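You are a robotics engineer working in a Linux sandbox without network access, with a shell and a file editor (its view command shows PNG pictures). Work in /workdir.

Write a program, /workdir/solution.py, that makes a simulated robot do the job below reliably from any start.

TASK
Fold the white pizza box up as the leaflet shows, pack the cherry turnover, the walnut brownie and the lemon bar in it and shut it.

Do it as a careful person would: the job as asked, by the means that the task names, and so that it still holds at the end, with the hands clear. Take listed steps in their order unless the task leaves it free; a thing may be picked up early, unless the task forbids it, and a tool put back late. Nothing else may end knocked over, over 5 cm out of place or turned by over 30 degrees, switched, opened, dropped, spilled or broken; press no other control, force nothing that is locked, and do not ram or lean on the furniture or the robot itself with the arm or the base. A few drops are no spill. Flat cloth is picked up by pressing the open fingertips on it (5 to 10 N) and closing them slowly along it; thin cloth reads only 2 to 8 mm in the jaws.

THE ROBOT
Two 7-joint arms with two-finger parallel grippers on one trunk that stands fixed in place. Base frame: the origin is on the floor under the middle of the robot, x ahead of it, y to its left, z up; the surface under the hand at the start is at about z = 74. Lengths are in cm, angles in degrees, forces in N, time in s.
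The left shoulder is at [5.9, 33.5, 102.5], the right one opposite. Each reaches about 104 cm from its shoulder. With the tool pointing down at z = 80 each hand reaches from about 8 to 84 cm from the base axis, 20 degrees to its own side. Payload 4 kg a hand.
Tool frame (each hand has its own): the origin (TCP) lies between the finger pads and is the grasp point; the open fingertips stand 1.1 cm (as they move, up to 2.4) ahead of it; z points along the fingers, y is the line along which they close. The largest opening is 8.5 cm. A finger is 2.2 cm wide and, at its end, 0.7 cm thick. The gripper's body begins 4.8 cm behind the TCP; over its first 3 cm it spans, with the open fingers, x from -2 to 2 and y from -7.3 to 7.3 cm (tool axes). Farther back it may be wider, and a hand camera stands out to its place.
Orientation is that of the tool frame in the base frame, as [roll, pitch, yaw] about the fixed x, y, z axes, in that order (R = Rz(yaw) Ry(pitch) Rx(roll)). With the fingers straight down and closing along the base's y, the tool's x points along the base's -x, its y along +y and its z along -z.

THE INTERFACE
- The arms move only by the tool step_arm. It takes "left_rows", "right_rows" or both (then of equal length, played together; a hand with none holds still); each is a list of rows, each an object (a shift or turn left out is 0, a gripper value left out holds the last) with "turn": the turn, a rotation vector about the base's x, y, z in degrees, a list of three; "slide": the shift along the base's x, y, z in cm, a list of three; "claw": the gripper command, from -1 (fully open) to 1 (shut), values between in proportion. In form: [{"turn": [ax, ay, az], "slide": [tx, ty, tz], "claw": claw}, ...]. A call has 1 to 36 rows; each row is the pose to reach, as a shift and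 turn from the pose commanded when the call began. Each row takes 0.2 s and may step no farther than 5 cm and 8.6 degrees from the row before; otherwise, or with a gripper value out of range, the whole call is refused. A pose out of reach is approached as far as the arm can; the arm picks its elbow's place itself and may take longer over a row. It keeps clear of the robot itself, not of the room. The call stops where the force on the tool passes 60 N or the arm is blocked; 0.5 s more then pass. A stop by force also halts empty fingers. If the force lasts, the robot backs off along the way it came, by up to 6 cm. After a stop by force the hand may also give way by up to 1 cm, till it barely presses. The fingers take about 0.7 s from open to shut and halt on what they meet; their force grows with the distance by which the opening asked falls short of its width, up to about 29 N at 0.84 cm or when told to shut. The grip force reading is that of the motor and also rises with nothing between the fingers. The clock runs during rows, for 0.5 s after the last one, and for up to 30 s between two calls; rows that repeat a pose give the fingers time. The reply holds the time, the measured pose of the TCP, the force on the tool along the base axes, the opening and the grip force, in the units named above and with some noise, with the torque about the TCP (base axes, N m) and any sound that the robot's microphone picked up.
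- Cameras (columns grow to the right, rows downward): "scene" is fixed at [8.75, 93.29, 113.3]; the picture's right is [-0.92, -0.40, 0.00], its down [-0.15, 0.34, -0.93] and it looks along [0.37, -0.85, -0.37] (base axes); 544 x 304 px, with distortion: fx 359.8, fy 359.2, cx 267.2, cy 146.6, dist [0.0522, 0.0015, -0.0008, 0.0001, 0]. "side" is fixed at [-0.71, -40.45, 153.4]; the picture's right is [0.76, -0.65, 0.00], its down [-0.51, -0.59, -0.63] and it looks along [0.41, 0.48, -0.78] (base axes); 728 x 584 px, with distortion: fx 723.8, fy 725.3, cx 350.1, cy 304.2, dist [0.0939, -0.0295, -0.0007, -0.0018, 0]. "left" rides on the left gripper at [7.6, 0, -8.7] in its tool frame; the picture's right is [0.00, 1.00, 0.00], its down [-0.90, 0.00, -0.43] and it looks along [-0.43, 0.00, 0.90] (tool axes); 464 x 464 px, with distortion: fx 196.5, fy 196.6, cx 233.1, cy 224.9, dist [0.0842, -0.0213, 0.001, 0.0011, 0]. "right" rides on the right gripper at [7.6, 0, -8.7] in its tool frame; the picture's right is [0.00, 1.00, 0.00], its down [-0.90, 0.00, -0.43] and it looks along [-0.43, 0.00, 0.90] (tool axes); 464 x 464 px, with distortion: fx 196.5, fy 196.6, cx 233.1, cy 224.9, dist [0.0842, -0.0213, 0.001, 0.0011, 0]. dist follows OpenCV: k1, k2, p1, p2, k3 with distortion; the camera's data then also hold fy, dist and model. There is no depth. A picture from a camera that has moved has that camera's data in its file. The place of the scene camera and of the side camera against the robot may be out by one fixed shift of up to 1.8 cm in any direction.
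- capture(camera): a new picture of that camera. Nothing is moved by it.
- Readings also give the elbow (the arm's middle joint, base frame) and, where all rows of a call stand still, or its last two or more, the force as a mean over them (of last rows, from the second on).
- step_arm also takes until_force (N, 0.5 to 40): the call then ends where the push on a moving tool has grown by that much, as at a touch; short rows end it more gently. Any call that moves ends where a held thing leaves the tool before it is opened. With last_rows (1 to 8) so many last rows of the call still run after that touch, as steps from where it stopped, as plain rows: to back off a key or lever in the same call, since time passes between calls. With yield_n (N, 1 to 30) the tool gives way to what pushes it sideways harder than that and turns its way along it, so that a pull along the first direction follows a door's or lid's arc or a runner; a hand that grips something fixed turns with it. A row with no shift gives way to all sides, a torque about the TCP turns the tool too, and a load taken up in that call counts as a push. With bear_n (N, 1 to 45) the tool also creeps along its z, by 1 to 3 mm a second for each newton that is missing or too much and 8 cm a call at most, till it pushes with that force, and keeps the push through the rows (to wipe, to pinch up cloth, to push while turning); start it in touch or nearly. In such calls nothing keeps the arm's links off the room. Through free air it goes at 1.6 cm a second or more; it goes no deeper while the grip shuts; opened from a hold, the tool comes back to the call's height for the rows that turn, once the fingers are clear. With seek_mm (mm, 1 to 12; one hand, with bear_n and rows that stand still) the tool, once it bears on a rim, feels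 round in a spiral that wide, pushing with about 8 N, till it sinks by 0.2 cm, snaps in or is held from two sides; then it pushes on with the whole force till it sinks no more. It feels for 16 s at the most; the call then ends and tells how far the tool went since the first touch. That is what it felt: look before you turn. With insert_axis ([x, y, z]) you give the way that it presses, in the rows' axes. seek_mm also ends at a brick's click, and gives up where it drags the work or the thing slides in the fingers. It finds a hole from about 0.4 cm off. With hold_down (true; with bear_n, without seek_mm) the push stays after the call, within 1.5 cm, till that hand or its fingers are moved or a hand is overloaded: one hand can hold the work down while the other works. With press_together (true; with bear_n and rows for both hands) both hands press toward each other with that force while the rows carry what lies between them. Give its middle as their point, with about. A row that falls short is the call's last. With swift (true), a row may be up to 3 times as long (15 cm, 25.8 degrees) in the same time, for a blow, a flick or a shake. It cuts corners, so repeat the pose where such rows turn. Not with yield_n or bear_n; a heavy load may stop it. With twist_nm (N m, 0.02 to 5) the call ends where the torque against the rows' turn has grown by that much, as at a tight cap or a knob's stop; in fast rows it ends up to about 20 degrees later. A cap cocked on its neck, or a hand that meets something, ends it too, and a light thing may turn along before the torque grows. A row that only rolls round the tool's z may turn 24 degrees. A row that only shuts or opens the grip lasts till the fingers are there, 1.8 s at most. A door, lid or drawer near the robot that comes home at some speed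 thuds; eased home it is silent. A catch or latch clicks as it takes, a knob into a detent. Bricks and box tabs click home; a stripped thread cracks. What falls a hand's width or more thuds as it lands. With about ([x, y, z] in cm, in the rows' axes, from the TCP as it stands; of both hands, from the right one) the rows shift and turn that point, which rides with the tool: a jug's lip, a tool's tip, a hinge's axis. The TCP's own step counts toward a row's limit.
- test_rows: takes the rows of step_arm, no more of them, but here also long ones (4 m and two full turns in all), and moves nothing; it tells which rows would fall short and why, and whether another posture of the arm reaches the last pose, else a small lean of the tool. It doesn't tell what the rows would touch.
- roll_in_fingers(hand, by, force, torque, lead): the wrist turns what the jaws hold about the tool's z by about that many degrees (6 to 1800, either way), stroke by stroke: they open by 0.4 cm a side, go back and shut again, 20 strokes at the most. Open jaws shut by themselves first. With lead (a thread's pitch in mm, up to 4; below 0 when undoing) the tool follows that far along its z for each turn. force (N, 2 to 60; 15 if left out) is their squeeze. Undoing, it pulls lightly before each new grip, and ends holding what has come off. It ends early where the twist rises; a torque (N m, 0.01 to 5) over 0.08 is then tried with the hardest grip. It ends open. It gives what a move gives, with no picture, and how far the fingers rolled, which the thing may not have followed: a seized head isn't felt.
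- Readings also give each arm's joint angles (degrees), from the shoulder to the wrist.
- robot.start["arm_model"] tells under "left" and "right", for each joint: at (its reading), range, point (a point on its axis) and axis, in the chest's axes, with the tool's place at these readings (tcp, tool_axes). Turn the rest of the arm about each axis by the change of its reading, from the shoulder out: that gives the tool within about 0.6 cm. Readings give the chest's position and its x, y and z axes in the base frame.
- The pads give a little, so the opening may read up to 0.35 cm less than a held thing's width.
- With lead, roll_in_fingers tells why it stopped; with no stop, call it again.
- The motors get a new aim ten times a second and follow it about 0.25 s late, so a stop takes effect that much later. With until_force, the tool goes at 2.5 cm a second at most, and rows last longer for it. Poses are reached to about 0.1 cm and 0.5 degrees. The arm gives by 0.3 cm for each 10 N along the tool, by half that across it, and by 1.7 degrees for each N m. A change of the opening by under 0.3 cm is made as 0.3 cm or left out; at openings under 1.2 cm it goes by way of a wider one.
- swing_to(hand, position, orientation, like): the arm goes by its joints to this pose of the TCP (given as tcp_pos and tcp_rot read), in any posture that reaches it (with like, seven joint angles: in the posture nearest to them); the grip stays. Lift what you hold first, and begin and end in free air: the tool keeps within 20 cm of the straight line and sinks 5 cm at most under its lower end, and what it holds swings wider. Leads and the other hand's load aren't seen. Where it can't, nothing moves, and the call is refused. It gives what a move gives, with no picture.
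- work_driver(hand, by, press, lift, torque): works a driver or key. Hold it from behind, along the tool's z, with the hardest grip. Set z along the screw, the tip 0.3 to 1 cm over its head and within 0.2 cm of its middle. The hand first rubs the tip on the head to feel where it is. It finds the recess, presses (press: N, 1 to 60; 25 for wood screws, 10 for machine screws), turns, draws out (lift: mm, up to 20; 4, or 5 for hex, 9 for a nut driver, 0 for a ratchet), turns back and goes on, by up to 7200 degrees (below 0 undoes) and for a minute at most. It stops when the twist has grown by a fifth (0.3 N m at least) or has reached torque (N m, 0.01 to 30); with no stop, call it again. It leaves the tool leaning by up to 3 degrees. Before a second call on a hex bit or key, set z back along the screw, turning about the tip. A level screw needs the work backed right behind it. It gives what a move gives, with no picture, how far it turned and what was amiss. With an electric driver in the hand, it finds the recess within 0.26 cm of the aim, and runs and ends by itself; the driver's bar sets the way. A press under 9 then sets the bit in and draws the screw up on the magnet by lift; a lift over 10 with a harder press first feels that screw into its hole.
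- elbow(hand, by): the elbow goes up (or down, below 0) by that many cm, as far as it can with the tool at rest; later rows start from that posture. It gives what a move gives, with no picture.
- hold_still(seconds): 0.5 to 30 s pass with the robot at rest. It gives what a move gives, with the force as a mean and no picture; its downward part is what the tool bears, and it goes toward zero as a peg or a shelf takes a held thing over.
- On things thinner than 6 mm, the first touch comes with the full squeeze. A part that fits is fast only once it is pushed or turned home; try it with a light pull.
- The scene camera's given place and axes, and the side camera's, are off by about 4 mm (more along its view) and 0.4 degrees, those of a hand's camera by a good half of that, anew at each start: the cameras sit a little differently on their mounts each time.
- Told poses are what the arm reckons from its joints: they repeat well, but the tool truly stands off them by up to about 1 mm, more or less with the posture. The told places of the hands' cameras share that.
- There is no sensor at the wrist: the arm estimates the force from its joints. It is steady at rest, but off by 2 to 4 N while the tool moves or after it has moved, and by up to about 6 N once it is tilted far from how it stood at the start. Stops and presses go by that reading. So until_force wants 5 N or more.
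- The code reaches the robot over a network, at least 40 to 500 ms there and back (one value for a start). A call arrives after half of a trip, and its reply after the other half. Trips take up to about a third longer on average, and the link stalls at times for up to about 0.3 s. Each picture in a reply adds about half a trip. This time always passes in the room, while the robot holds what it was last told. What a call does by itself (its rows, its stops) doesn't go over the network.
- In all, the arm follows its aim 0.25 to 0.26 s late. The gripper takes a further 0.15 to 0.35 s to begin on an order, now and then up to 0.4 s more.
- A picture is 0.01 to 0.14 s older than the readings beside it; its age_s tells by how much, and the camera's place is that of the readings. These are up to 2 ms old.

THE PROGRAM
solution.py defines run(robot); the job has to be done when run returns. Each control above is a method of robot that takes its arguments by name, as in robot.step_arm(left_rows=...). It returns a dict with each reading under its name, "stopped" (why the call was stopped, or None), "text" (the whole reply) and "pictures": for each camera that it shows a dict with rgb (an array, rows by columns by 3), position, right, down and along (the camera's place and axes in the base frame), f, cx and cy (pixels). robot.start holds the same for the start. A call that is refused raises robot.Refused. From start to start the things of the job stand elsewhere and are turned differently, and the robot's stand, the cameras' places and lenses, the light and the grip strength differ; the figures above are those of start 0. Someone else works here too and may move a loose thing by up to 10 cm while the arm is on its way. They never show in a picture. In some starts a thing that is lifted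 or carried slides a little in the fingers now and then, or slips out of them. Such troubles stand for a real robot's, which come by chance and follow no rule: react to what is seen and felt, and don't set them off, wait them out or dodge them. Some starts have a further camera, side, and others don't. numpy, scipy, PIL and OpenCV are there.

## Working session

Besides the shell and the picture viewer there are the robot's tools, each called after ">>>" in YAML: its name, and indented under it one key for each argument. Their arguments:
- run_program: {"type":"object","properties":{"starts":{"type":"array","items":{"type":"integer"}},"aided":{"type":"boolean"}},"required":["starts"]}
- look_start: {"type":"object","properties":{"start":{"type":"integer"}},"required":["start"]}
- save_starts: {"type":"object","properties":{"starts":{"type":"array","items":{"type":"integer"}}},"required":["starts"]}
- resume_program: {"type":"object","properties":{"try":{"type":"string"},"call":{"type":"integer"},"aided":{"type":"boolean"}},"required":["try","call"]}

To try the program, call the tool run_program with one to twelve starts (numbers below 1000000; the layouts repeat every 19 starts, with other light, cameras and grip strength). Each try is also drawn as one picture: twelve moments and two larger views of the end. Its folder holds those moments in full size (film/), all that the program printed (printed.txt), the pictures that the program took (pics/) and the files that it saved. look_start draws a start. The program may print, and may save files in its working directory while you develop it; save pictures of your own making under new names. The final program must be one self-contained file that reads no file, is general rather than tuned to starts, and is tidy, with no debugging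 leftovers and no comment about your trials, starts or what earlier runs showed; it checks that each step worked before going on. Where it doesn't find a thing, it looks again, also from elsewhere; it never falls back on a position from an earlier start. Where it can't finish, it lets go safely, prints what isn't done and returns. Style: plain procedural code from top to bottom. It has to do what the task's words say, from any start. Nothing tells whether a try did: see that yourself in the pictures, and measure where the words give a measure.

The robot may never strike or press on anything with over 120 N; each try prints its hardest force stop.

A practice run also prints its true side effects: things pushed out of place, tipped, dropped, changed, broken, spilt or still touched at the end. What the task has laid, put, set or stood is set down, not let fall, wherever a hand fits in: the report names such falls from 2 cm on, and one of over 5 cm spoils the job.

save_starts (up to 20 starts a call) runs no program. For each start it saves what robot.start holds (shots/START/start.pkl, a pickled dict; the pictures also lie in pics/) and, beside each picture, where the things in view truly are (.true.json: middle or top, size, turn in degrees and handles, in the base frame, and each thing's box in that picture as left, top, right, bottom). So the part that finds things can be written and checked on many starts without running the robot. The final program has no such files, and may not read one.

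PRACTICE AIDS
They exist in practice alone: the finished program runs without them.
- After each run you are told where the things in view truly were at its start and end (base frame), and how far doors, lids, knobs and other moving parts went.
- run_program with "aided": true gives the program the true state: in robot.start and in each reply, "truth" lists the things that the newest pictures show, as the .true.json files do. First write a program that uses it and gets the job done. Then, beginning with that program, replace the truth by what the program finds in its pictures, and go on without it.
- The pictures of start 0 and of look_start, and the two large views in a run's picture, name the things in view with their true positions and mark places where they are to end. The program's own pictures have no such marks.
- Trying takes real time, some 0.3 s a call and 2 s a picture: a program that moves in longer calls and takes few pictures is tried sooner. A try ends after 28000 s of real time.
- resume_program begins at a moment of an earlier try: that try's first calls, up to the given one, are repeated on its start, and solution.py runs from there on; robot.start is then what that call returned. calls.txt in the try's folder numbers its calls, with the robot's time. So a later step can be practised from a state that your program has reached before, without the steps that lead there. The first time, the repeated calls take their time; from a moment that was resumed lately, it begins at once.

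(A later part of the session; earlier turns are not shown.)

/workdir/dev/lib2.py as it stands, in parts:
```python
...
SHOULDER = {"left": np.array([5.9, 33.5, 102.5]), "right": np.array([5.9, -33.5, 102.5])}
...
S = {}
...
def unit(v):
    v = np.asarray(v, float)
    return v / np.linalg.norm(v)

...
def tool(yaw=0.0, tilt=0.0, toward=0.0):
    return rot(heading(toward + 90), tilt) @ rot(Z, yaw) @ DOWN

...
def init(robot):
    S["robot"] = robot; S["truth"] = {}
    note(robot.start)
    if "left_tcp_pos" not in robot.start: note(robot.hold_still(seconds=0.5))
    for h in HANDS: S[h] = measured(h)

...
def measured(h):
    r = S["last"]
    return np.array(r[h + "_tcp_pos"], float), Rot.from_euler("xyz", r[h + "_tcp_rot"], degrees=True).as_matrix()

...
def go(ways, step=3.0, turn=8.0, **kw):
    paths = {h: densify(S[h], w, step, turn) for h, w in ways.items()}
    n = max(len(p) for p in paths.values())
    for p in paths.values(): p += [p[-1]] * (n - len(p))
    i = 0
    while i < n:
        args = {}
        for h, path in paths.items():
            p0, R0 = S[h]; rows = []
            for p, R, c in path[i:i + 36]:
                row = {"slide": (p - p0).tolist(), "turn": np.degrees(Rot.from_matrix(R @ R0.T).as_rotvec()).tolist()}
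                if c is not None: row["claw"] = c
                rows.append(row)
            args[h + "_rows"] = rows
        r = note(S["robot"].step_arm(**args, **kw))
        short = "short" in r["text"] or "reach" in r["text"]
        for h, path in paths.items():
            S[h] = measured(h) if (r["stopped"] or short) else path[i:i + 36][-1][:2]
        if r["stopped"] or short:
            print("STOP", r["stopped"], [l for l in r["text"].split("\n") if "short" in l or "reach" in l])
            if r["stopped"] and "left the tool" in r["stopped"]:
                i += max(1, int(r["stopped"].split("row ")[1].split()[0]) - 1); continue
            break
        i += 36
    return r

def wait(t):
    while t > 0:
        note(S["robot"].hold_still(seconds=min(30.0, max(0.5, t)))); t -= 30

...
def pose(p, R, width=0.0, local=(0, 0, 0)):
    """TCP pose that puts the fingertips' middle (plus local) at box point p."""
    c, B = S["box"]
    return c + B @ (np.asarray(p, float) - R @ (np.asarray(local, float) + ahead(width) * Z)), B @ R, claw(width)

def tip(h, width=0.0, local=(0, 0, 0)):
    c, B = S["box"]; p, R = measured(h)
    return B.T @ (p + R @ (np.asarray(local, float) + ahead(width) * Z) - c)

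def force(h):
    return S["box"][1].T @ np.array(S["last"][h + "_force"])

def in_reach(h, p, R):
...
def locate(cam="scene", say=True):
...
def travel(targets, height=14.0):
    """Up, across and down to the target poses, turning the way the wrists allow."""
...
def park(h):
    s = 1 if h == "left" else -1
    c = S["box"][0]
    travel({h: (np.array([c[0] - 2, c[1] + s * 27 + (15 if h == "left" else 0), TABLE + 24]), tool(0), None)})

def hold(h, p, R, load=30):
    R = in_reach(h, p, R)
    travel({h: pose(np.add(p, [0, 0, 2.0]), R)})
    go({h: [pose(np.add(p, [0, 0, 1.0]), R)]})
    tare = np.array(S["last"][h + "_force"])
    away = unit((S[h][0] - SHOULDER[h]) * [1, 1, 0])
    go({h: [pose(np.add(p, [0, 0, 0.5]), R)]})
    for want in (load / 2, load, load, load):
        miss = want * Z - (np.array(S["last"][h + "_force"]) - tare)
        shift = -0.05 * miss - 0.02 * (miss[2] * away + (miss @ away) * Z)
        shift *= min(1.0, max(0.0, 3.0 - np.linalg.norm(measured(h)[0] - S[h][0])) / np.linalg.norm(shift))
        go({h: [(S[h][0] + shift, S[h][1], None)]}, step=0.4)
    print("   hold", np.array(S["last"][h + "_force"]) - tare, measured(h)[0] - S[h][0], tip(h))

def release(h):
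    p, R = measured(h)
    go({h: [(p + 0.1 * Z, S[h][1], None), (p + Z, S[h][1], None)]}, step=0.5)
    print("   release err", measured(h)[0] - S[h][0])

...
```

>>> resume_program:
  try: "025_start16"
  call: 227
  aided: true

```text
start 16: the program crashed; ended at 733 s after 42 calls; force stops 0; side effects: pie box lid is still touched; picture: runs/027_start16/film.png
truly, at the start (base frame, cm): white pizza box middle [44.9, 13.5, 74.1], turned 0.0 degrees; cherry turnover middle [43.9, -27.5, 75.0], turned 160.0 degrees; white pizza box inside top [44.9, 13.7, 74.3], turned 0.0 degrees; walnut brownie middle [62.3, -9.3, 74.9], turned 40.0 degrees; lemon bar middle [64.5, -24.0, 75.0], turned -130.0 degrees; white pizza box left side middle [33.4, 13.5, 74.1], turned to 0.0 degrees (shut 90.0, open 0.0); white pizza box back wall middle [44.9, 25.6, 74.1], turned to -0.0 degrees (shut 90.0, open 0.0); white pizza box front wall middle [45.0, 1.5, 74.1], turned to -0.0 degrees (shut 90.0, open 0.0); white pizza box right side middle [56.5, 13.6, 74.1], turned to 0.0 degrees (shut 90.0, open 0.0); white pizza box left back ear middle [33.3, 25.5, 74.1], turned to 0.0 degrees (shut 90.0, open 0.0); white pizza box wall top middle [45.0, -1.3, 74.1], turned to -0.0 degrees (shut 90.0, open 0.0); white pizza box left front ear middle [33.5, 1.2, 74.1], turned to -0.0 degrees (shut 90.0, open 0.0); white pizza box right back ear middle [56.4, 25.6, 74.1], turned to 0.0 degrees (shut 90.0, open 0.0); white pizza box right front ear middle [56.6, 1.4, 74.1], turned to -0.0 degrees (shut 90.0, open 0.0); white pizza box inner wall middle [45.1, -4.0, 74.1], turned to 0.0 degrees (shut 90.0, open 0.0); white pizza box lid middle [44.8, 37.2, 74.1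], turned to 0.0 degrees (shut 90.0, open 0.0)
truly, at the end (base frame, cm): white pizza box middle [49.4, 10.2, 74.1], turned -1.0 degrees; cherry turnover middle [43.9, -27.5, 75.0], turned 160.0 degrees; white pizza box inside top [49.4, 10.4, 74.3], turned -1.0 degrees; walnut brownie middle [62.3, -9.3, 74.9], turned 40.0 degrees; lemon bar middle [64.5, -24.0, 75.0], turned -130.0 degrees; white pizza box lid middle [49.8, 33.8, 74.1], turned to 0.0 degrees (shut 90.0, open 0.0); white pizza box left lid wing middle [39.2, 34.3, 74.2], turned to 1.3 degrees (shut 90.0, open 0.0); white pizza box lid flap middle [49.9, 43.0, 76.1], turned to 90.4 degrees (shut 90.0, open 0.0); white pizza box right lid wing middle [58.7, 34.0, 76.0], turned to 83.8 degrees (shut 90.0, open 0.0); white pizza box back wall middle [49.6, 22.3, 74.1], turned to -0.0 degrees (shut 90.0, open 0.0); white pizza box left back ear middle [43.0, 19.4, 76.6], turned to 95.4 degrees (shut 90.0, open 0.0); white pizza box right back ear middle [56.1, 19.2, 76.6], turned to 94.3 degrees (shut 90.0, open 0.0); white pizza box left side middle [40.2, 10.4, 76.6], turned to 88.6 degrees (shut 90.0, open 0.0); white pizza box right side middle [58.6, 10.1, 76.6], turned to 88.6 degrees (shut 90.0, open 0.0); white pizza box inner wall middle [49.3, 1.2, 76.7], turned to 101.4 degrees (shut 90.0, open 0.0); white pizza box wall top middle [49.3, 0.9, 79.0], turned to 77.5 degrees (shut 90.0, open 0.0)
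truly, parts that move: white pizza box left side turns from 90 (shut) to 0 (open) degrees: 0 at the start, 0 to 88.6 on the way, 88.6 at the end; white pizza box back wall turns from 90 (shut) to 0 (open) degrees: -0 at the start, -0.1 to -0 on the way, -0 at the end; white pizza box front wall turns from 90 (shut) to 0 (open) degrees: -0 at the start, -0 to 89.5 on the way, 89.5 at the end; white pizza box right side turns from 90 (shut) to 0 (open) degrees: 0 at the start, 0 to 88.6 on the way, 88.6 at the end; white pizza box left back ear turns from 90 (shut) to 0 (open) degrees: 0 at the start, 0 to 95.5 on the way, 95.4 at the end; white pizza box wall top turns from 90 (shut) to 0 (open) degrees: -0 at the start, -0 to 77.6 on the way, 77.5 at the end; white pizza box left front ear turns from 90 (shut) to 0 (open) degrees: -0 at the start, -0 to -0 on the way, -0 at the end; white pizza box right back ear turns from 90 (shut) to 0 (open) degrees: 0 at the start, 0 to 94.4 on the way, 94.3 at the end
   box [45.5, 10.2, 74.2] -0.6 0 FW=90 IW=101 LBE=96 LS=89 LF=90 RLW=84 RS=89 WT=78 t=657
   hold [-0.1 -0.3 27. ] [0.58 0.91 2.8 ] [ 2.5  24.49  0.31]
   box [45.5, 10.2, 74.2] -0.6 0 FW=90 IW=101 LBE=95 LS=89 LF=90 RBE=94 RLW=84 RS=89 WT=78 t=671
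   pre A -0.09 -0.16 B 0.48 -0.02 F 6.3 4.5STOP stopped in row 6 (left hand): the held thing left the tool; the commanded pose is now the measured one []
   lift0.88 A -0.65 0.22 B 0.02 0.01 F 6.3 2.9   up A -0.95 0.61 B -0.26 0.05 F 0.2 1.7   swap A -0.22 0.61 B -0.81 0.01 F 3.7 3.4   rise A -1.57 1.76 B -1.60 1.73 F -2.1 -0.2 held 0.12
   box [46.2, 10.2, 74.2] -1.1 0 FW=90 IW=101 LBE=95 LS=89 LF=90 RBE=94 RLW=84 RS=89 WT=78 t=689
   pre A -0.07 -0.11 B 0.56 0.00 F 6.6 7.4   lift0.99 A -0.71 0.23 B -0.03 0.02 F 3.2 1.6   up A -0.91 0.62 B -0.24 0.06 F 1.4 3.0   swap A -0.25 0.60 B -0.84 0.04 F 4.7 4.6   rise A -1.74 1.78 B -1.72 1.78 F 1.7 0.0 held 0.08
   box [47.1, 10.2, 74.1] -1.1 0 FW=90 IW=101 LBE=95 LS=89 LF=90 RBE=94 RLW=84 RS=89 WT=78 t=704
   pre A -0.11 -0.10 B 0.49 -0.00 F 7.1 7.9   lift1.07 A -0.70 0.17 B -0.05 -0.01 F 6.3 5.4   up A -0.99 0.63 B -0.31 0.05 F -1.3 1.8   swap A -0.21 0.63 B -0.77 0.05 F 1.7 0.5   rise A -1.87 1.81 B -1.84 1.81 F 0.1 1.5 held 0.04
   box [48.2, 10.1, 74.1] -1.1 0 FW=90 IW=101 LBE=95 LS=89 LF=90 RBE=94 RLW=84 RS=89 WT=78 t=718
   pre A -0.06 -0.12 B 0.52 -0.01 F 5.9 5.6   lift1.20 A -0.93 0.21 B -0.23 0.00 F 1.8 1.6   up A -1.15 0.65 B -0.50 0.05 F -3.2 1.9   swap A -0.27 0.51 B -0.87 -0.05 F 1.6 4.1   rise A -1.95 1.79 B -1.90 1.76 F -1.9 -0.1 held 0.09
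   box [49.4, 10.2, 74.1] -0.6 0 FW=90 IW=101 LBE=95 LS=89 LF=90 RBE=94 RLW=84 RS=89 WT=78 t=733
Traceback (most recent call last):
  File "solution.py", line 277, in run
    fold("left", np.array([-8.7, 25.0, 0]), -X, 4.12, tool(0), 145, 25, lift=0.6, load=11); locate()
    ~~~~^^^^^^^^^^^^^^^^^^^^^^^^^^^^^^^^^^^^^^^^^^^^^^^^^^^^^^^^^^^^^^^^^^^^^^^^^^^^^^^^^^
  File "solution.py", line 210, in fold
    a0, sag, press = got
    ^^^^^^^^^^^^^^
TypeError: cannot unpack non-iterable NoneType object
```

```bash
cd /workdir; grep -h "hold\|pre A" runs/015_start16/printed.txt runs/019_start16/printed.txt runs/020_start16/printed.txt | sed 's/.*hold/hold/' | cut -c1-260; ls runs/027_start16/film; python3 -c "
import sys; sys.path.insert(0,'dev')
from util import *
fs=sorted(glob.glob('runs/027_start16/film/*'))
im=cv2.imread(fs[-2]); print(im.shape, fs[-2])
"
```

```text
hold [ 0.2 -0.5 34.1] [ 0.71 -0.36  1.95] [5.01 0.   0.34]
   pre A -0.01 -0.17 B 0.58 0.01 F 9.1 0.6   lift0.77 A -0.01 -0.12 B 0.56 -0.34 F 10.5 -4.6   up A -0.13 0.72 B 0.43 0.11 F 8.3 -2.6   swap A 0.30 0.79 B -0.17 0.10 F 7.5 -4.6   rise A -0.69 2.18 B -0.71 2.10 F 12.8 -2.0
hold [ 0.  -1.6 35.3] [0.42 0.53 2.19] [-4.98 -0.04  0.47]
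   pre A -0.12 -0.05 B 0.42 0.12 F 8.3 2.7   lift0.82 A -0.25 0.37 B 0.28 0.19 F 9.1 -1.0   up A -0.29 0.60 B 0.23 0.01 F 9.0 0.3   swap A 0.22 0.65 B -0.26 -0.02 F 8.7 0.8   rise A -1.05 2.26 B -1.05 2.19 F 11.9 3.3
hold [ 0.4  0.6 14.3] [0.21 0.1  0.85] [-0.04 -5.07  0.62]
hold [-0.6  0.3 36. ] [ 0.52 -0.25  1.7 ] [-0.05  4.95  0.56]
   pre A 0.14 -0.00 B 0.64 0.11 F 8.9 5.0   lift0.61 A 0.14 0.20 B 0.64 0.01 F 7.4 1.4   up A 0.09 0.66 B 0.62 0.05 F 7.4 1.2   swap A 0.62 0.56 B 0.08 -0.00 F 9.1 1.4   rise A -1.42 4.39 B -1.43 4.40 F 6.9 0.9
hold [ 0.3 -0.1 23.3] [0.39 0.52 2.23] [ 4.41 19.91  0.41]
   pre A -17.36 19.82 B -12.57 21.83 F -0.8 -0.4STOP None ['left hand out of reach, approached as far as the arm can: row 3 (row 3: the arm would meet the other arm; short by 0.4 cm and 1.0 degrees)']
hold [-0.1  0.6 24.7] [0.4  0.61 2.06] [-4.05 19.91  0.36]
   pre A -0.28 -0.03 B 0.25 0.11 F 3.8 3.3   lift1.09 A -0.56 0.18 B -0.10 -0.02 F 7.6 -2.3   up A -0.61 0.54 B -0.14 0.03 F 6.8 -4.2   swap A 0.02 0.78 B -0.51 0.14 F 9.8 -2.4   rise A -1.40 1.99 B -1.30 1.97 F 10.0 -2.3
hold [ 0.5 -0.1 25.1] [0.47 0.57 2.03] [ 0.01 17.96  0.39]
   pre A 0.00 -0.05 B 0.54 0.13 F 9.2 5.2   lift0.77 A -0.11 0.20 B 0.41 0.04 F 10.1 2.7   up A -0.14 0.53 B 0.38 -0.02 F 8.3 -2.2   swap A 0.36 0.57 B -0.18 -0.01 F 8.8 -0.9   rise A -0.78 1.80 B -0.80 1.80 F 11.4 0.9
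   pre A -0.21 -0.10 B 0.34 0.05 F 6.8 5.3   lift0.55 A -0.30 0.19 B 0.29 -0.00 F 2.4 0.6   up A -0.31 0.60 B 0.27 0.02 F 3.9 2.4   swap A 0.30 0.60 B -0.33 0.02 F 6.1 -0.1   rise A -3.27 10.44 B -3.29 10.45 F 4.1 0.4
hold [ 0.7  1.7 26.2] [0.59 0.73 2.85] [ 4.5  21.95  0.42]
   pre A -0.13 -0.10 B 0.40 0.05 F 7.2 4.3   lift0.89 A -0.17 0.15 B 0.34 0.01 F 10.2 -0.7   up A -0.22 0.49 B 0.27 0.01 F 10.9 -0.6   swap A 0.22 0.66 B -0.32 0.08 F 9.7 -2.9   rise A -0.86 1.84 B -0.93 1.84 F 11.6 -2.2
   pre A -0.23 -0.05 B 0.37 0.10 F 5.6 4.8   lift0.62 A -0.35 0.21 B 0.21 0.04 F 6.3 0.3   up A -0.35 0.63 B 0.27 0.05 F 2.8 -1.7   swap A 0.19 0.69 B -0.38 0.06 F 5.8 0.6   rise A -2.58 8.40 B -2.60 8.42 F 8.6 0.4
00_657s.png
01_658s.png
02_658s.png
03_672s.png
04_690s.png
05_690s.png
06_704s.png
07_704s.png
08_719s.png
09_733s.png
10_733s.png
11_733s.png
(400, 640, 3) runs/027_start16/film/10_733s.png
```

View /workdir/runs/027_start16/film.png

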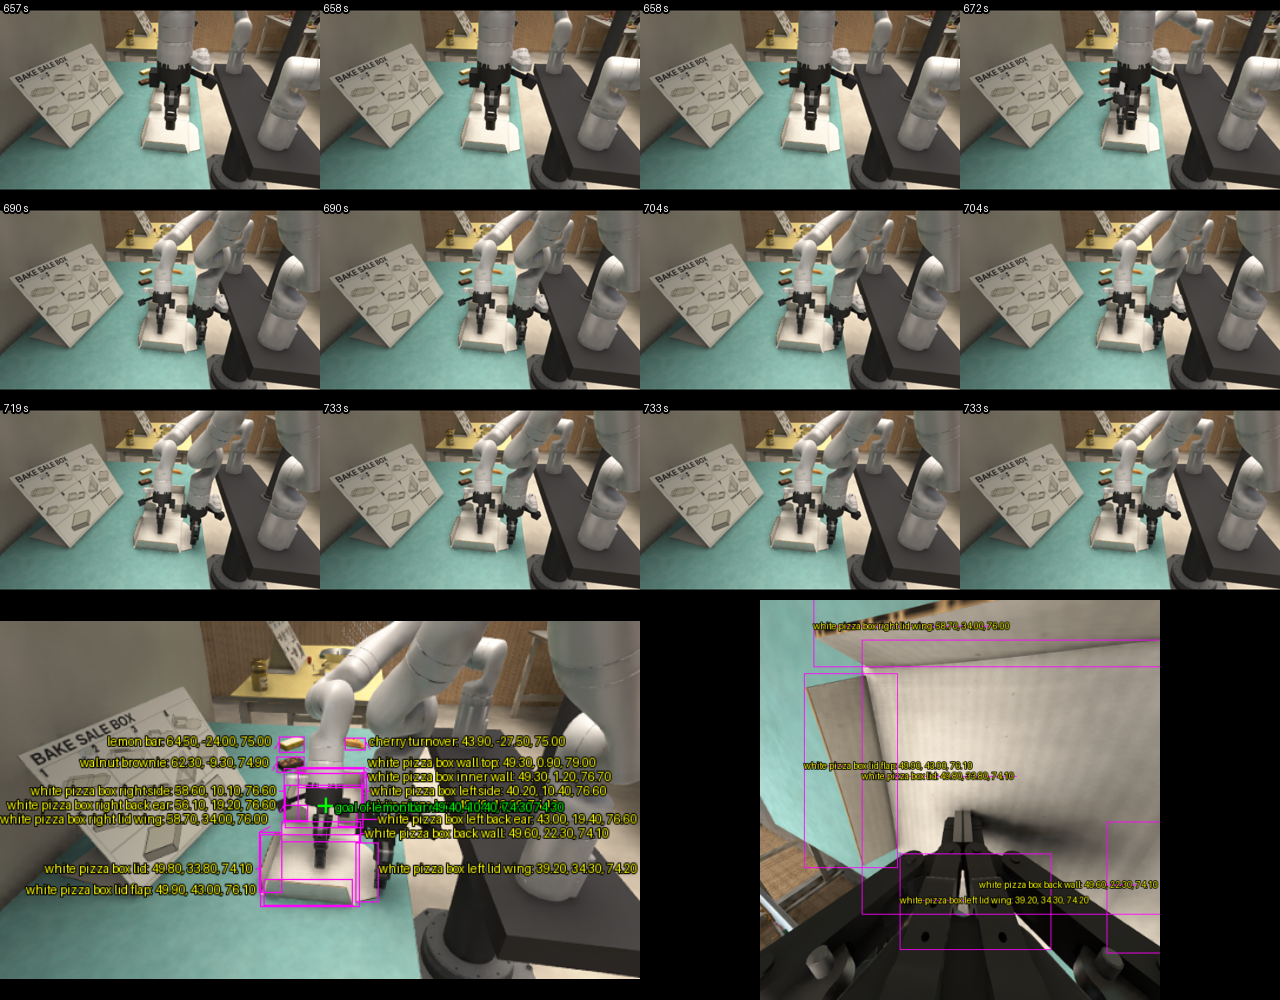

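```bash
cd /workdir; cat > dev/e14.py <<'EOF'
def probe(h,p,R,w=0.0):
    R=in_reach(h,p,R)
    print("p",p,"z axis",R[:,2],"tilt %.0f"%np.degrees(np.arccos(-R[2,2])),end=" ")
    travel({h: pose(np.add(p,[0,0,1.2]),R,w)},height=9)
    tare=force(h)
    away = unit((S[h][0] - SHOULDER[h]) * [1, 1, 0])
    for z in (0.7,0.4,0.1,-0.4,-1.2,-2.2):
        go({h:[pose(np.add(p,[0,0,z])+0.36*min(0,z-0.4)*away,R,w)]},step=0.3)
        print("| %.2f %.0fN"%(tip(h,w)[2],(force(h)-tare)[2]),end="")
    print(); release(h)
def run(robot):
    init(robot); locate("side")
    h="left"; go({h:[(S[h][0]+np.array([0,10,8]),S[h][1],None)]})
    h="right"
    for R in (tool(-180,20,-70),tool(0,15,-110),tool(-30,15,-120),tool(-120,15,-120)):
        park(h)
        probe(h,[2.5,24.5,0],R)
        probe(h,[15,15,0],in_reach(h,[2.5,24.5,0],R))
    locate("side")
EOF
cat dev/lib2.py dev/e14.py | grep -v 'release err' > solution.py
```

```text
(no output)
```

>>> resume_program:
  try: "025_start16"
  call: 227
  aided: true

```text
start 16: the program ran to its end; ended at 781 s after 71 calls; force stops 0; side effects: none; picture: runs/028_start16/film.png
truly, at the start (base frame, cm): white pizza box middle [44.9, 13.5, 74.1], turned 0.0 degrees; cherry turnover middle [43.9, -27.5, 75.0], turned 160.0 degrees; white pizza box inside top [44.9, 13.7, 74.3], turned 0.0 degrees; walnut brownie middle [62.3, -9.3, 74.9], turned 40.0 degrees; lemon bar middle [64.5, -24.0, 75.0], turned -130.0 degrees; white pizza box left side middle [33.4, 13.5, 74.1], turned to 0.0 degrees (shut 90.0, open 0.0); white pizza box back wall middle [44.9, 25.6, 74.1], turned to -0.0 degrees (shut 90.0, open 0.0); white pizza box front wall middle [45.0, 1.5, 74.1], turned to -0.0 degrees (shut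 90.0, open 0.0); white pizza box right side middle [56.5, 13.6, 74.1], turned to 0.0 degrees (shut 90.0, open 0.0); white pizza box left back ear middle [33.3, 25.5, 74.1], turned to 0.0 degrees (shut 90.0, open 0.0); white pizza box wall top middle [45.0, -1.3, 74.1], turned to -0.0 degrees (shut 90.0, open 0.0); white pizza box left front ear middle [33.5, 1.2, 74.1], turned to -0.0 degrees (shut 90.0, open 0.0); white pizza box right back ear middle [56.4, 25.6, 74.1], turned to 0.0 degrees (shut 90.0, open 0.0); white pizza box right front ear middle [56.6, 1.4, 74.1], turned to -0.0 degrees (shut 90.0, open 0.0); white pizza box inner wall middle [45.1, -4.0, 74.1], turned to 0.0 degrees (shut 90.0, open 0.0); white pizza box lid middle [44.8, 37.2, 74.1], turned to 0.0 degrees (shut 90.0, open 0.0)
truly, at the end (base frame, cm): white pizza box middle [45.5, 10.0, 74.2], turned 0.0 degrees; cherry turnover middle [43.9, -27.5, 75.0], turned 160.0 degrees; white pizza box inside top [45.5, 10.2, 74.3], turned 0.0 degrees; lemon bar middle [64.5, -24.0, 75.0], turned -130.0 degrees; white pizza box right back ear middle [52.0, 19.1, 76.6], turned to 94.4 degrees (shut 90.0, open 0.0); white pizza box right lid wing middle [54.5, 33.9, 76.0], turned to 83.9 degrees (shut 90.0, open 0.0); white pizza box back wall middle [45.5, 22.1, 74.2], turned to -0.0 degrees (shut 90.0, open 0.0); white pizza box right side middle [54.7, 10.0, 76.6], turned to 88.6 degrees (shut 90.0, open 0.0); white pizza box lid middle [45.6, 33.7, 74.1], turned to 0.0 degrees (shut 90.0, open 0.0); white pizza box left back ear middle [39.0, 19.1, 76.6], turned to 95.4 degrees (shut 90.0, open 0.0); white pizza box lid flap middle [45.7, 42.8, 76.1], turned to 90.5 degrees (shut 90.0, open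 0.0); box leaflet middle [85.5, 23.3, 87.3], turned -102.0 degrees; white pizza box left lid wing middle [35.0, 34.1, 74.2], turned to 0.4 degrees (shut 90.0, open 0.0); white pizza box inner wall middle [45.4, 1.1, 76.7], turned to 101.3 degrees (shut 90.0, open 0.0); white pizza box left side middle [36.2, 10.1, 76.6], turned to 88.6 degrees (shut 90.0, open 0.0); white pizza box wall top middle [45.4, 0.7, 79.0], turned to 77.6 degrees (shut 90.0, open 0.0)
truly, parts that move: white pizza box left side turns from 90 (shut) to 0 (open) degrees: 0 at the start, 0 to 88.6 on the way, 88.6 at the end; white pizza box back wall turns from 90 (shut) to 0 (open) degrees: -0 at the start, -0.1 to -0 on the way, -0 at the end; white pizza box front wall turns from 90 (shut) to 0 (open) degrees: -0 at the start, -0 to 89.5 on the way, 89.5 at the end; white pizza box right side turns from 90 (shut) to 0 (open) degrees: 0 at the start, 0 to 88.6 on the way, 88.6 at the end; white pizza box left back ear turns from 90 (shut) to 0 (open) degrees: 0 at the start, 0 to 95.5 on the way, 95.4 at the end; white pizza box wall top turns from 90 (shut) to 0 (open) degrees: -0 at the start, -0 to 77.6 on the way, 77.6 at the end; white pizza box left front ear turns from 90 (shut) to 0 (open) degrees: -0 at the start, -0 to -0 on the way, -0 at the end; white pizza box right back ear turns from 90 (shut) to 0 (open) degrees: 0 at the start, 0 to 94.4 on the way, 94.4 at the end
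   box [45.5, 10.2, 74.2] -0.6 0 FW=90 IW=101 LBE=96 LS=89 LF=90 RLW=84 RS=89 WT=78 t=657
p [2.5, 24.5, 0] z axis [-0.03  0.44 -0.9 ] tilt 26 | 0.67 1N| 0.48 2N| 0.45 4N| 0.41 8N| 0.36 14N| 0.34 24N
p [15, 15, 0] z axis [ 0.02  0.47 -0.88] tilt 28 | 0.73 -0N| 0.41 -1N| 0.25 0N| 0.25 5N| 0.24 12N| 0.23 21N
p [2.5, 24.5, 0] z axis [ 0.14  0.33 -0.93] tilt 21 | 0.71 0N| 0.58 2N| 0.53 4N| 0.46 9N| 0.45 16N| 0.43 25N
p [15, 15, 0] z axis [ 0.15  0.34 -0.93] tilt 22 | 0.68 1N| 0.46 1N| 0.32 3N| 0.31 7N| 0.30 15N| 0.31 24N
p [2.5, 24.5, 0] z axis [ 0.17  0.3  -0.94] tilt 20 | 0.76 0N| 0.44 0N| 0.41 3N| 0.37 6N| 0.33 14N| 0.32 22N
p [15, 15, 0] z axis [ 0.18  0.31 -0.93] tilt 21 | 0.71 0N| 0.33 0N| 0.15 1N| 0.14 5N| 0.13 13N| 0.15 22N
p [2.5, 24.5, 0] z axis [ 0.17  0.3  -0.94] tilt 20 | 0.70 0N| 0.67 4N| 0.67 6N| 0.65 10N| 0.65 16N| 0.62 26N
p [15, 15, 0] z axis [ 0.18  0.31 -0.93] tilt 21 | 0.71 -0N| 0.40 1N| 0.40 3N| 0.39 8N| 0.40 15N| 0.42 24N
   box [45.5, 10.0, 74.2] -0.6 0 FW=90 IW=101 LBE=95 LS=89 LF=90 RBE=94 RLW=84 RS=89 WT=78 t=780
```

```bash
cd /workdir; python3 - <<'EOF'
s=open('dev/lib2.py').read()
s=s.replace('''            if r["stopped"] and "left the tool" in r["stopped"]:
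''','''            if r["stopped"] and S.get("hold") and S["hold"] not in ways:
                k = S["hold"]; aim = S[k]; print("   hold after stop", r[k + "_force"], measured(k)[0] - aim[0])
                if r[k + "_force"][2] < 10:
                    S[k] = measured(k); go({k: [aim + (None,)]}, step=0.6); print("   re-held", S["last"][k + "_force"])
            if r["stopped"] and "left the tool" in r["stopped"]:
''')
s=s.replace('''    print("   hold", np.array''','''    S["hold"] = h
    print("   hold", np.array''')
s=s.replace('''def release(h):
''','''def release(h):
    S["hold"] = None
''')
open('dev/lib2.py','w').write(s)
EOF
cat dev/lib2.py dev/e13.py > solution.py
```

```text
(no output)
```

>>> resume_program:
  try: "025_start16"
  call: 227
  aided: true

```text
start 16: the program ran to its end; ended at 856 s after 69 calls; force stops 4, the hardest at 66 N; side effects: none; picture: runs/029_start16/film.png
truly, at the start (base frame, cm): white pizza box middle [44.9, 13.5, 74.1], turned 0.0 degrees; cherry turnover middle [43.9, -27.5, 75.0], turned 160.0 degrees; white pizza box inside top [44.9, 13.7, 74.3], turned 0.0 degrees; walnut brownie middle [62.3, -9.3, 74.9], turned 40.0 degrees; lemon bar middle [64.5, -24.0, 75.0], turned -130.0 degrees; white pizza box left side middle [33.4, 13.5, 74.1], turned to 0.0 degrees (shut 90.0, open 0.0); white pizza box back wall middle [44.9, 25.6, 74.1], turned to -0.0 degrees (shut 90.0, open 0.0); white pizza box front wall middle [45.0, 1.5, 74.1], turned to -0.0 degrees (shut 90.0, open 0.0); white pizza box right side middle [56.5, 13.6, 74.1], turned to 0.0 degrees (shut 90.0, open 0.0); white pizza box left back ear middle [33.3, 25.5, 74.1], turned to 0.0 degrees (shut 90.0, open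 0.0); white pizza box wall top middle [45.0, -1.3, 74.1], turned to -0.0 degrees (shut 90.0, open 0.0); white pizza box left front ear middle [33.5, 1.2, 74.1], turned to -0.0 degrees (shut 90.0, open 0.0); white pizza box right back ear middle [56.4, 25.6, 74.1], turned to 0.0 degrees (shut 90.0, open 0.0); white pizza box right front ear middle [56.6, 1.4, 74.1], turned to -0.0 degrees (shut 90.0, open 0.0); white pizza box inner wall middle [45.1, -4.0, 74.1], turned to 0.0 degrees (shut 90.0, open 0.0); white pizza box lid middle [44.8, 37.2, 74.1], turned to 0.0 degrees (shut 90.0, open 0.0)
truly, at the end (base frame, cm): white pizza box middle [45.8, 8.8, 74.1], turned -1.0 degrees; cherry turnover middle [43.9, -27.5, 75.0], turned 160.0 degrees; white pizza box inside top [45.8, 8.9, 74.3], turned -1.0 degrees; walnut brownie middle [62.3, -9.3, 74.9], turned 40.0 degrees; lemon bar middle [64.5, -24.0, 75.0], turned -130.0 degrees; white pizza box lid flap middle [45.7, 3.2, 88.2], turned to 90.4 degrees (shut 90.0, open 0.0); white pizza box lid middle [45.8, 11.7, 84.3], turned to 61.6 degrees (shut 90.0, open 0.0); white pizza box left lid wing middle [37.0, 10.5, 83.0], turned to 87.5 degrees (shut 90.0, open 0.0); white pizza box right lid wing middle [54.6, 10.2, 83.0], turned to 87.5 degrees (shut 90.0, open 0.0); white pizza box wall top middle [45.7, -0.6, 78.9], turned to 93.7 degrees (shut 90.0, open 0.0); white pizza box front wall middle [45.7, -0.9, 76.6], turned to 89.4 degrees (shut 90.0, open 0.0); white pizza box left side middle [36.6, 8.9, 76.6], turned to 89.7 degrees (shut 90.0, open 0.0); white pizza box right side middle [55.0, 8.6, 76.6], turned to 89.7 degrees (shut 90.0, open 0.0); white pizza box back wall middle [46.0, 18.8, 76.5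], turned to 82.0 degrees (shut 90.0, open 0.0); white pizza box left back ear middle [39.5, 18.1, 76.6], turned to 91.0 degrees (shut 90.0, open 0.0); white pizza box right back ear middle [52.4, 18.0, 76.6], turned to 91.0 degrees (shut 90.0, open 0.0)
truly, parts that move: white pizza box left side turns from 90 (shut) to 0 (open) degrees: 0 at the start, 0 to 89.7 on the way, 89.7 at the end; white pizza box back wall turns from 90 (shut) to 0 (open) degrees: -0 at the start, -0.1 to 90.7 on the way, 82 at the end; white pizza box front wall turns from 90 (shut) to 0 (open) degrees: -0 at the start, -0 to 90.5 on the way, 89.4 at the end; white pizza box right side turns from 90 (shut) to 0 (open) degrees: 0 at the start, 0 to 89.7 on the way, 89.7 at the end; white pizza box left back ear turns from 90 (shut) to 0 (open) degrees: 0 at the start, 0 to 95.5 on the way, 91 at the end; white pizza box wall top turns from 90 (shut) to 0 (open) degrees: -0 at the start, -0 to 94.8 on the way, 93.7 at the end; white pizza box left front ear turns from 90 (shut) to 0 (open) degrees: -0 at the start, -0 to -0 on the way, -0 at the end; white pizza box right back ear turns from 90 (shut) to 0 (open) degrees: 0 at the start, 0 to 94.6 on the way, 91 at the end
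 WT=76 t=781
   box [45.9, 10.2, 74.2] -0.6 0 BW=35 FW=90 IW=104 LBE=95 LLW=86 LS=89 LF=90 RBE=94 RLW=84 RS=89 WT=76 t=783
   box [45.8, 10.2, 74.2] -0.6 0 BW=35 FW=90 IW=104 LBE=95 LLW=86 LS=89 LF=90 RBE=94 RLW=84 RS=89 WT=76 t=785
   box [45.8, 10.2, 74.2] -0.6 0 BW=82 FW=90 IW=105 LBE=95 LLW=86 LS=89 L=6 LF=90 RBE=94 RLW=84 RS=89 WT=76 t=796
   box [45.8, 10.1, 74.2] -0.6 0 BW=91 FW=90 IW=105 LBE=95 LLW=97 LS=89 L=56 LF=90 RBE=94 RLW=86 RS=89 WT=76 t=801
   box [45.9, 10.1, 74.1] -1.7 0 BW=91 FW=90 IW=105 LBE=95 LLW=97 LS=89 L=56 LF=90 RBE=94 RLW=86 RS=89 WT=74 t=803
   box [46.0, 10.0, 74.1] -1.7 0 BW=91 FW=90 IW=105 LBE=95 LLW=86 LS=89 L=56 LF=90 RBE=94 RLW=86 RS=89 WT=74 t=805
[ 1.11 -0.99 -0.9 ]   box [45.9, 9.8, 74.1] -1.1 0 BW=91 FW=90 IW=105 LBE=95 LLW=87 LS=89 L=71 LF=90 RBE=94 RLW=87 RS=89 WT=74 t=807
[-3.56  6.36 16.  ]   box [46.0, 9.6, 74.1] -1.1 0 BW=91 FW=90 IW=105 LBE=95 LLW=87 LS=89 L=76 LF=90 RBE=94 RLW=87 RS=89 WT=74 t=809
STOP stopped in row 3 (left hand): the force on the tool passed its limit at 65 N (the readings are from after the stop); the commanded pose is now the measured one []
[ 1.01 -0.69  1.5 ]   box [46.1, 9.5, 74.1] -1.1 0 BW=91 FW=89 IW=88 LBE=95 LLW=88 LS=89 L=77 LF=91 RBE=94 RLW=88 RS=89 WT=92 t=811
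STOP stopped in row 18 (left hand): the force on the tool passed its limit at 65 N (the readings are from after the stop); the commanded pose is now the measured one []
[-1.11  1.09  1.4 ]   box [46.1, 9.4, 74.1] -1.1 0 BW=91 FW=89 IW=86 LBE=95 LLW=88 LS=90 L=77 LF=90 RBE=95 RLW=88 RS=90 WT=93 t=815
STOP stopped in row 19 (left hand): the force on the tool passed its limit at 65 N (the readings are from after the stop); the commanded pose is now the measured one []
[-0.89 -0.91  0.  ]   box [46.1, 9.2, 74.1] -1.1 0 BW=91 FW=89 IW=86 LBE=95 LLW=88 LS=90 L=77 LF=90 RBE=95 RLW=88 RS=90 WT=93 t=820
STOP stopped in row 19 (left hand): the force on the tool passed its limit at 66 N (the readings are from after the stop); the commanded pose is now the measured one []
[-1.62  2.08  1.8 ]   box [46.1, 9.0, 74.1] -1.1 0 BW=91 FW=89 IW=86 LBE=95 LLW=88 LS=90 L=77 LF=90 RBE=95 RLW=88 RS=90 WT=94 t=824
   box [46.1, 9.0, 74.1] -1.1 0 BW=91 FW=89 IW=85 LBE=95 LLW=88 LS=90 L=77 LF=90 RBE=95 RLW=88 RS=90 WT=95 t=838
   box [45.8, 8.8, 74.1] -0.6 0 BW=83 FW=89 IW=85 LBE=91 LLW=88 LS=90 L=63 LF=90 RBE=95 RLW=88 RS=90 WT=94 t=844
   box [45.8, 8.8, 74.1] -0.6 0 BW=82 FW=89 IW=85 LBE=91 LLW=88 LS=90 L=62 LF=90 RBE=95 RLW=88 RS=90 WT=94 t=855
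```

```bash
cd /workdir; head -12 runs/029_start16/printed.txt | cut -c1-330; awk '$2>775 && $2<812' runs/029_start16/calls.txt | tr '\n' ';'
```

```text
   box [45.5, 10.2, 74.2] -0.6 0 FW=90 IW=101 LBE=96 LS=89 LF=90 RLW=84 RS=89 WT=78 t=657
   hold [ 1.   0.9 25.6] [0.52 0.87 2.82] [ 2.49 24.52  0.31]
   box [45.5, 10.2, 74.2] -0.6 0 FW=90 IW=101 LBE=95 LS=89 LF=90 RBE=94 RLW=84 RS=89 WT=78 t=671
   pre A -0.08 -0.11 B 0.49 0.03 F 5.7 3.7   lift0.92 A -0.21 0.17 B 0.37 0.01 F 6.9 0.7   up A -0.28 0.54 B 0.27 0.06 F 4.8 -1.2   swap A 0.23 0.61 B -0.27 0.05 F 6.3 -1.5   rise A -0.94 1.80 B -0.94 1.76 F 10.8 -1.4 held 0.78
   at 147 F [-0.69 -0.61  3.6 ]
   box [45.9, 10.1, 74.2] -0.6 0 FW=90 IW=101 LBE=95 LLW=86 LS=89 LF=90 RBE=94 RLW=84 RS=89 WT=78 t=720
   release err [-0.03 -0.01  0.01]
   box [45.8, 10.1, 74.2] -0.6 0 FW=90 IW=103 LBE=95 LLW=86 LS=89 LF=90 RBE=94 RLW=84 RS=89 WT=77 t=739
0.31
   box [45.8, 10.2, 74.2] 0.0 0 FW=90 IW=103 LBE=95 LLW=86 LS=89 LF=90 RBE=94 RLW=90 RS=89 WT=77 t=747
[ 3.88  2.24 -2.6 ] [-2.26 -4.12  0.4 ]   box [45.9, 10.1, 74.3] -0.6 1 BW=87 FW=90 IW=104 LBE=95 LLW=86 LS=89 L=2 LF=90 RBE=94 RLW=90 RS=89 WT=76 t=757
   box [45.9, 10.2, 74.2] -0.6 0 BW=56 FW=90 IW=104 LBE=95 LLW=86 LS=89 LF=90 RBE=94 RLW=90 RS=89 WT=76 t=781
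262 778.5 s hold_still;263 781.4 s step_arm;264 781.5 s capture;265 783.5 s step_arm;266 783.7 s capture;267 785.1 s step_arm;268 785.3 s capture;269 792.1 s step_arm;270 796.8 s step_arm;271 797.0 s capture;272 801.5 s step_arm;273 801.7 s capture;274 803.5 s step_arm;275 803.7 s capture;276 805.9 s step_arm;277 806.0 s capture;278 807.8 s step_arm;279 808.0 s capture;280 809.4 s step_arm;281 809.6 s capture;282 811.2 s step_arm;283 811.4 s capture;
```

```bash
cd /workdir; cat >> dev/lib2.py <<'EOF'

def on_lid(phi, s, d):
    a = np.radians(phi)
    return np.array([0, 9.67 - s * np.sin(a) - d * np.cos(a), 4.95 + s * np.cos(a) - d * np.sin(a)])

def tuck(look):
    h = "right"
    def corner(phi, w=3.5, back=0.0, tilt=None):
        R = tool(0, phi - 53 if tilt is None else tilt, -90)
        return pose(on_lid(phi, 15.3, -0.14) - back * R[:, 2], R, w, (0, w / 2, 0))
    travel({h: corner(54, 8.0, 4)}, height=26)
    go({h: [corner(60, 8.0)]}, step=1); look()
    go({h: [corner(60, w) for w in np.linspace(8, 3.5, 10)]}); print(S["last"][h + "_gripper_width"], force(h), force("left"), end=""); look()
    go({h: [corner(a) for a in np.arange(62, 75, 2)]}); print(force(h), force("left"), end=""); look()
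    go({h: [corner(a) for a in np.arange(75, 81, 1)]}); print(force(h), force("left"), end=""); look()
    go({h: [corner(80, w, 0, t) for w, t in zip(np.linspace(3.5, 8, 10), np.linspace(27, 0, 10))]}); print(force(h), force("left"), end=""); look()
    for a in (85, 90, 93):
        go({h: [corner(a, 8, 0, 0)]}, step=0.3); print(force(h), force("left"), end=""); look()
    wait(10)
    go({h: [corner(90, 8, 12, 0)]}, step=0.5); look()
EOF
cat > dev/e15.py <<'EOF'
def run(robot):
    init(robot); locate("side"); box=S["box"]
    def look(): locate("side"); S["box"]=box
    G=tool(0,35,180); P=np.array([-5.5,-9.3,3.2])
    go({"right": [pose(P-5*G[:,2],G,2.5),pose(P-7*G[:,2]-12*Y,G,2.5)]})
    h="left"; R=tool(270)
    def at(y,z): return pose([0,y,z],R,8.5,(-1.1,0,0))
    go({h:[(S[h][0]+np.array([0,3,4]),S[h][1],None)]},step=0.6); locate("side"); box=S["box"]
    go({h:[at(11,16),at(11,3),at(9.85,3)]},step=1.5); look()
    tuck(look)
    go({h:[at(12,3),at(14,20)]},step=1.5); look(); wait(20); locate("scene")
EOF
cat dev/lib2.py dev/e15.py > solution.py
```

```text
(no output)
```

>>> resume_program:
  try: "029_start16"
  call: 275
  aided: true

```text
start 16: the program ran to its end; ended at 874 s after 30 calls; force stops 2, the hardest at 86 N; side effects: pie box flap is still touched; pie box lid is still touched; picture: runs/030_start16/film.png
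truly, at the start (base frame, cm): white pizza box middle [44.9, 13.5, 74.1], turned 0.0 degrees; cherry turnover middle [43.9, -27.5, 75.0], turned 160.0 degrees; white pizza box inside top [44.9, 13.7, 74.3], turned 0.0 degrees; walnut brownie middle [62.3, -9.3, 74.9], turned 40.0 degrees; lemon bar middle [64.5, -24.0, 75.0], turned -130.0 degrees; white pizza box left side middle [33.4, 13.5, 74.1], turned to 0.0 degrees (shut 90.0, open 0.0); white pizza box back wall middle [44.9, 25.6, 74.1], turned to -0.0 degrees (shut 90.0, open 0.0); white pizza box front wall middle [45.0, 1.5, 74.1], turned to -0.0 degrees (shut 90.0, open 0.0); white pizza box right side middle [56.5, 13.6, 74.1], turned to 0.0 degrees (shut 90.0, open 0.0); white pizza box left back ear middle [33.3, 25.5, 74.1], turned to 0.0 degrees (shut 90.0, open 0.0); white pizza box wall top middle [45.0, -1.3, 74.1], turned to -0.0 degrees (shut 90.0, open 0.0); white pizza box left front ear middle [33.5, 1.2, 74.1], turned to -0.0 degrees (shut 90.0, open 0.0); white pizza box right back ear middle [56.4, 25.6, 74.1], turned to 0.0 degrees (shut 90.0, open 0.0); white pizza box right front ear middle [56.6, 1.4, 74.1], turned to -0.0 degrees (shut 90.0, open 0.0); white pizza box inner wall middle [45.1, -4.0, 74.1], turned to 0.0 degrees (shut 90.0, open 0.0); white pizza box lid middle [44.8, 37.2, 74.1], turned to 0.0 degrees (shut 90.0, open 0.0)
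truly, at the end (base frame, cm): white pizza box middle [46.0, 5.7, 74.7], turned -1.0 degrees; cherry turnover middle [43.9, -27.5, 75.0], turned 160.0 degrees; white pizza box inside top [46.0, 5.9, 74.8], turned -1.0 degrees; walnut brownie middle [62.3, -9.3, 74.9], turned 40.0 degrees; lemon bar middle [64.5, -24.0, 75.0], turned -130.0 degrees; white pizza box lid middle [46.2, 19.5, 83.3], turned to 94.0 degrees (shut 90.0, open 0.0); white pizza box lid flap middle [46.2, 18.2, 90.6], turned to 155.4 degrees (shut 90.0, open 0.0); white pizza box back wall middle [46.2, 17.8, 74.1], turned to 3.0 degrees (shut 90.0, open 0.0); white pizza box right lid wing middle [55.1, 17.5, 83.5], turned to 83.9 degrees (shut 90.0, open 0.0); white pizza box left lid wing middle [37.4, 17.7, 83.5], turned to 85.5 degrees (shut 90.0, open 0.0); white pizza box right back ear middle [52.7, 14.8, 76.6], turned to 94.1 degrees (shut 90.0, open 0.0); white pizza box left back ear middle [39.6, 15.0, 76.6], turned to 95.1 degrees (shut 90.0, open 0.0); white pizza box wall top middle [45.9, -3.4, 80.0], turned to 74.1 degrees (shut 90.0, open 0.0); white pizza box inner wall middle [45.9, -3.1, 77.7], turned to 104.8 degrees (shut 90.0, open 0.0); white pizza box front wall middle [45.9, -3.8, 77.6], turned to 89.7 degrees (shut 90.0, open 0.0); white pizza box right side middle [55.2, 5.7, 77.1], turned to 88.6 degrees (shut 90.0, open 0.0)
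truly, parts that move: white pizza box left side turns from 90 (shut) to 0 (open) degrees: 0 at the start, 0 to 88.7 on the way, 88.6 at the end; white pizza box back wall turns from 90 (shut) to 0 (open) degrees: -0 at the start, -0.1 to 90.7 on the way, 3 at the end; white pizza box front wall turns from 90 (shut) to 0 (open) degrees: -0 at the start, -0 to 90.5 on the way, 89.7 at the end; white pizza box right side turns from 90 (shut) to 0 (open) degrees: 0 at the start, 0 to 88.7 on the way, 88.6 at the end; white pizza box left back ear turns from 90 (shut) to 0 (open) degrees: 0 at the start, 0 to 95.5 on the way, 95.1 at the end; white pizza box wall top turns from 90 (shut) to 0 (open) degrees: -0 at the start, -0 to 77.6 on the way, 74.1 at the end; white pizza box left front ear turns from 90 (shut) to 0 (open) degrees: -0 at the start, -0 to -0 on the way, -0 at the end; white pizza box right back ear turns from 90 (shut) to 0 (open) degrees: 0 at the start, 0 to 94.4 on the way, 94.1 at the end
   box [45.9, 10.1, 74.1] -1.7 0 BW=91 FW=90 IW=105 LBE=95 LLW=97 LS=89 L=56 LF=90 RLW=86 RS=89 WT=74 t=803
   box [45.9, 8.8, 74.1] -0.6 0 BW=82 FW=90 IW=105 LBE=95 LLW=86 LS=89 L=45 LF=90 RLW=84 RS=89 WT=74 t=808
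STOP stopped in row 17 (left hand): the force on the tool passed its limit at 86 N (the readings are from after the stop); the commanded pose is now the measured one []
   box [45.9, 5.8, 74.9] -1.1 5 BW=5 FW=90 IW=105 LBE=95 LLW=86 LS=89 L=96 LF=156 RBE=94 RLW=84 RS=89 WT=74 t=812
   box [45.9, 5.8, 74.9] -1.1 5 BW=5 FW=90 IW=105 LBE=95 LLW=86 LS=89 L=96 LF=156 RBE=94 RLW=84 RS=89 WT=74 t=818
3.53 [-2.2  -0.42  1.4 ] [0.59 0.71 1.6 ]   box [45.9, 5.8, 74.9] -1.1 5 BW=5 FW=90 IW=105 LBE=95 LLW=86 LS=89 L=96 LF=156 RBE=94 RLW=84 RS=89 WT=74 t=821
[ 0.11 -0.6   1.6 ] [0.59 0.81 2.  ]   box [45.9, 5.8, 74.9] -1.1 5 BW=5 FW=90 IW=105 LBE=95 LLW=86 LS=89 L=96 LF=156 RBE=94 RLW=84 RS=89 WT=74 t=824
[-1.5  -0.21 -0.5 ] [1.09 0.51 1.  ]   box [45.9, 5.8, 74.9] -1.1 5 BW=5 FW=90 IW=105 LBE=95 LLW=86 LS=89 L=96 LF=156 RBE=94 RLW=84 RS=89 WT=74 t=826
[-0.79 -0.51  1.1 ] [1.   0.31 1.3 ]   box [45.9, 5.8, 74.7] -1.1 3 BW=3 FW=90 IW=105 LBE=95 LLW=86 LS=89 L=96 LF=156 RBE=94 RLW=84 RS=89 WT=74 t=829
[0.8  0.01 1.  ] [1.   0.41 1.2 ]   box [45.9, 5.8, 74.7] -1.1 3 BW=3 FW=90 IW=105 LBE=95 LLW=86 LS=89 L=96 LF=156 RBE=94 RLW=84 RS=89 WT=74 t=831
[-0.09 -0.5   0.1 ] [0.8  0.41 1.4 ]   box [45.9, 5.8, 74.7] -1.1 3 BW=3 FW=90 IW=105 LBE=95 LLW=86 LS=89 L=96 LF=156 RBE=94 RLW=84 RS=89 WT=74 t=833
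[-0.2 -0.4  0. ] [0.9  0.41 1.4 ]   box [45.9, 5.8, 74.7] -1.1 3 BW=3 FW=90 IW=105 LBE=95 LLW=86 LS=89 L=96 LF=156 RBE=94 RLW=84 RS=89 WT=74 t=834
   box [45.9, 5.8, 74.7] -0.6 3 BW=3 FW=90 IW=105 LBE=95 LLW=86 LS=89 L=96 LF=156 RBE=94 RLW=84 RS=89 WT=74 t=851
STOP stopped in row 4 (left hand): the force on the tool passed its limit at 68 N (the readings are from after the stop); the commanded pose is now the measured one []
   box [46.0, 5.7, 74.7] -1.1 3 BW=3 FW=90 IW=105 LBE=95 LLW=86 LS=89 L=94 LF=155 RBE=94 RLW=84 RS=89 WT=74 t=853
   box [46.0, 5.7, 74.7] -1.1 3 BW=3 FW=90 IW=105 LBE=95 LLW=86 LS=89 L=94 LF=155 RBE=94 RLW=84 RS=89 WT=74 t=874
```

```bash
cd /workdir
cat > dev/e15.py <<'EOF'
def run(robot):
    init(robot); locate("side"); box=S["box"]
    def look(): locate("side"); S["box"]=box
    h="left"; R=tool(270)
    def at(y,z): return pose([0,y,z],R,8.5,(-1.1,0,0))
    go({h:[at(12,20)]}); go({h:[at(12,3)]},until_force=10); go({h:[at(9.9,3)]},until_force=10); look()
    tuck(look)
    go({h:[at(12,3),at(14,20)]},step=1.5); look(); wait(20); locate("scene")
EOF
cat dev/lib2.py dev/e15.py > solution.py; tail -1 runs/029_start16/calls.txt
```

```text
296 855.5 s capture
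```

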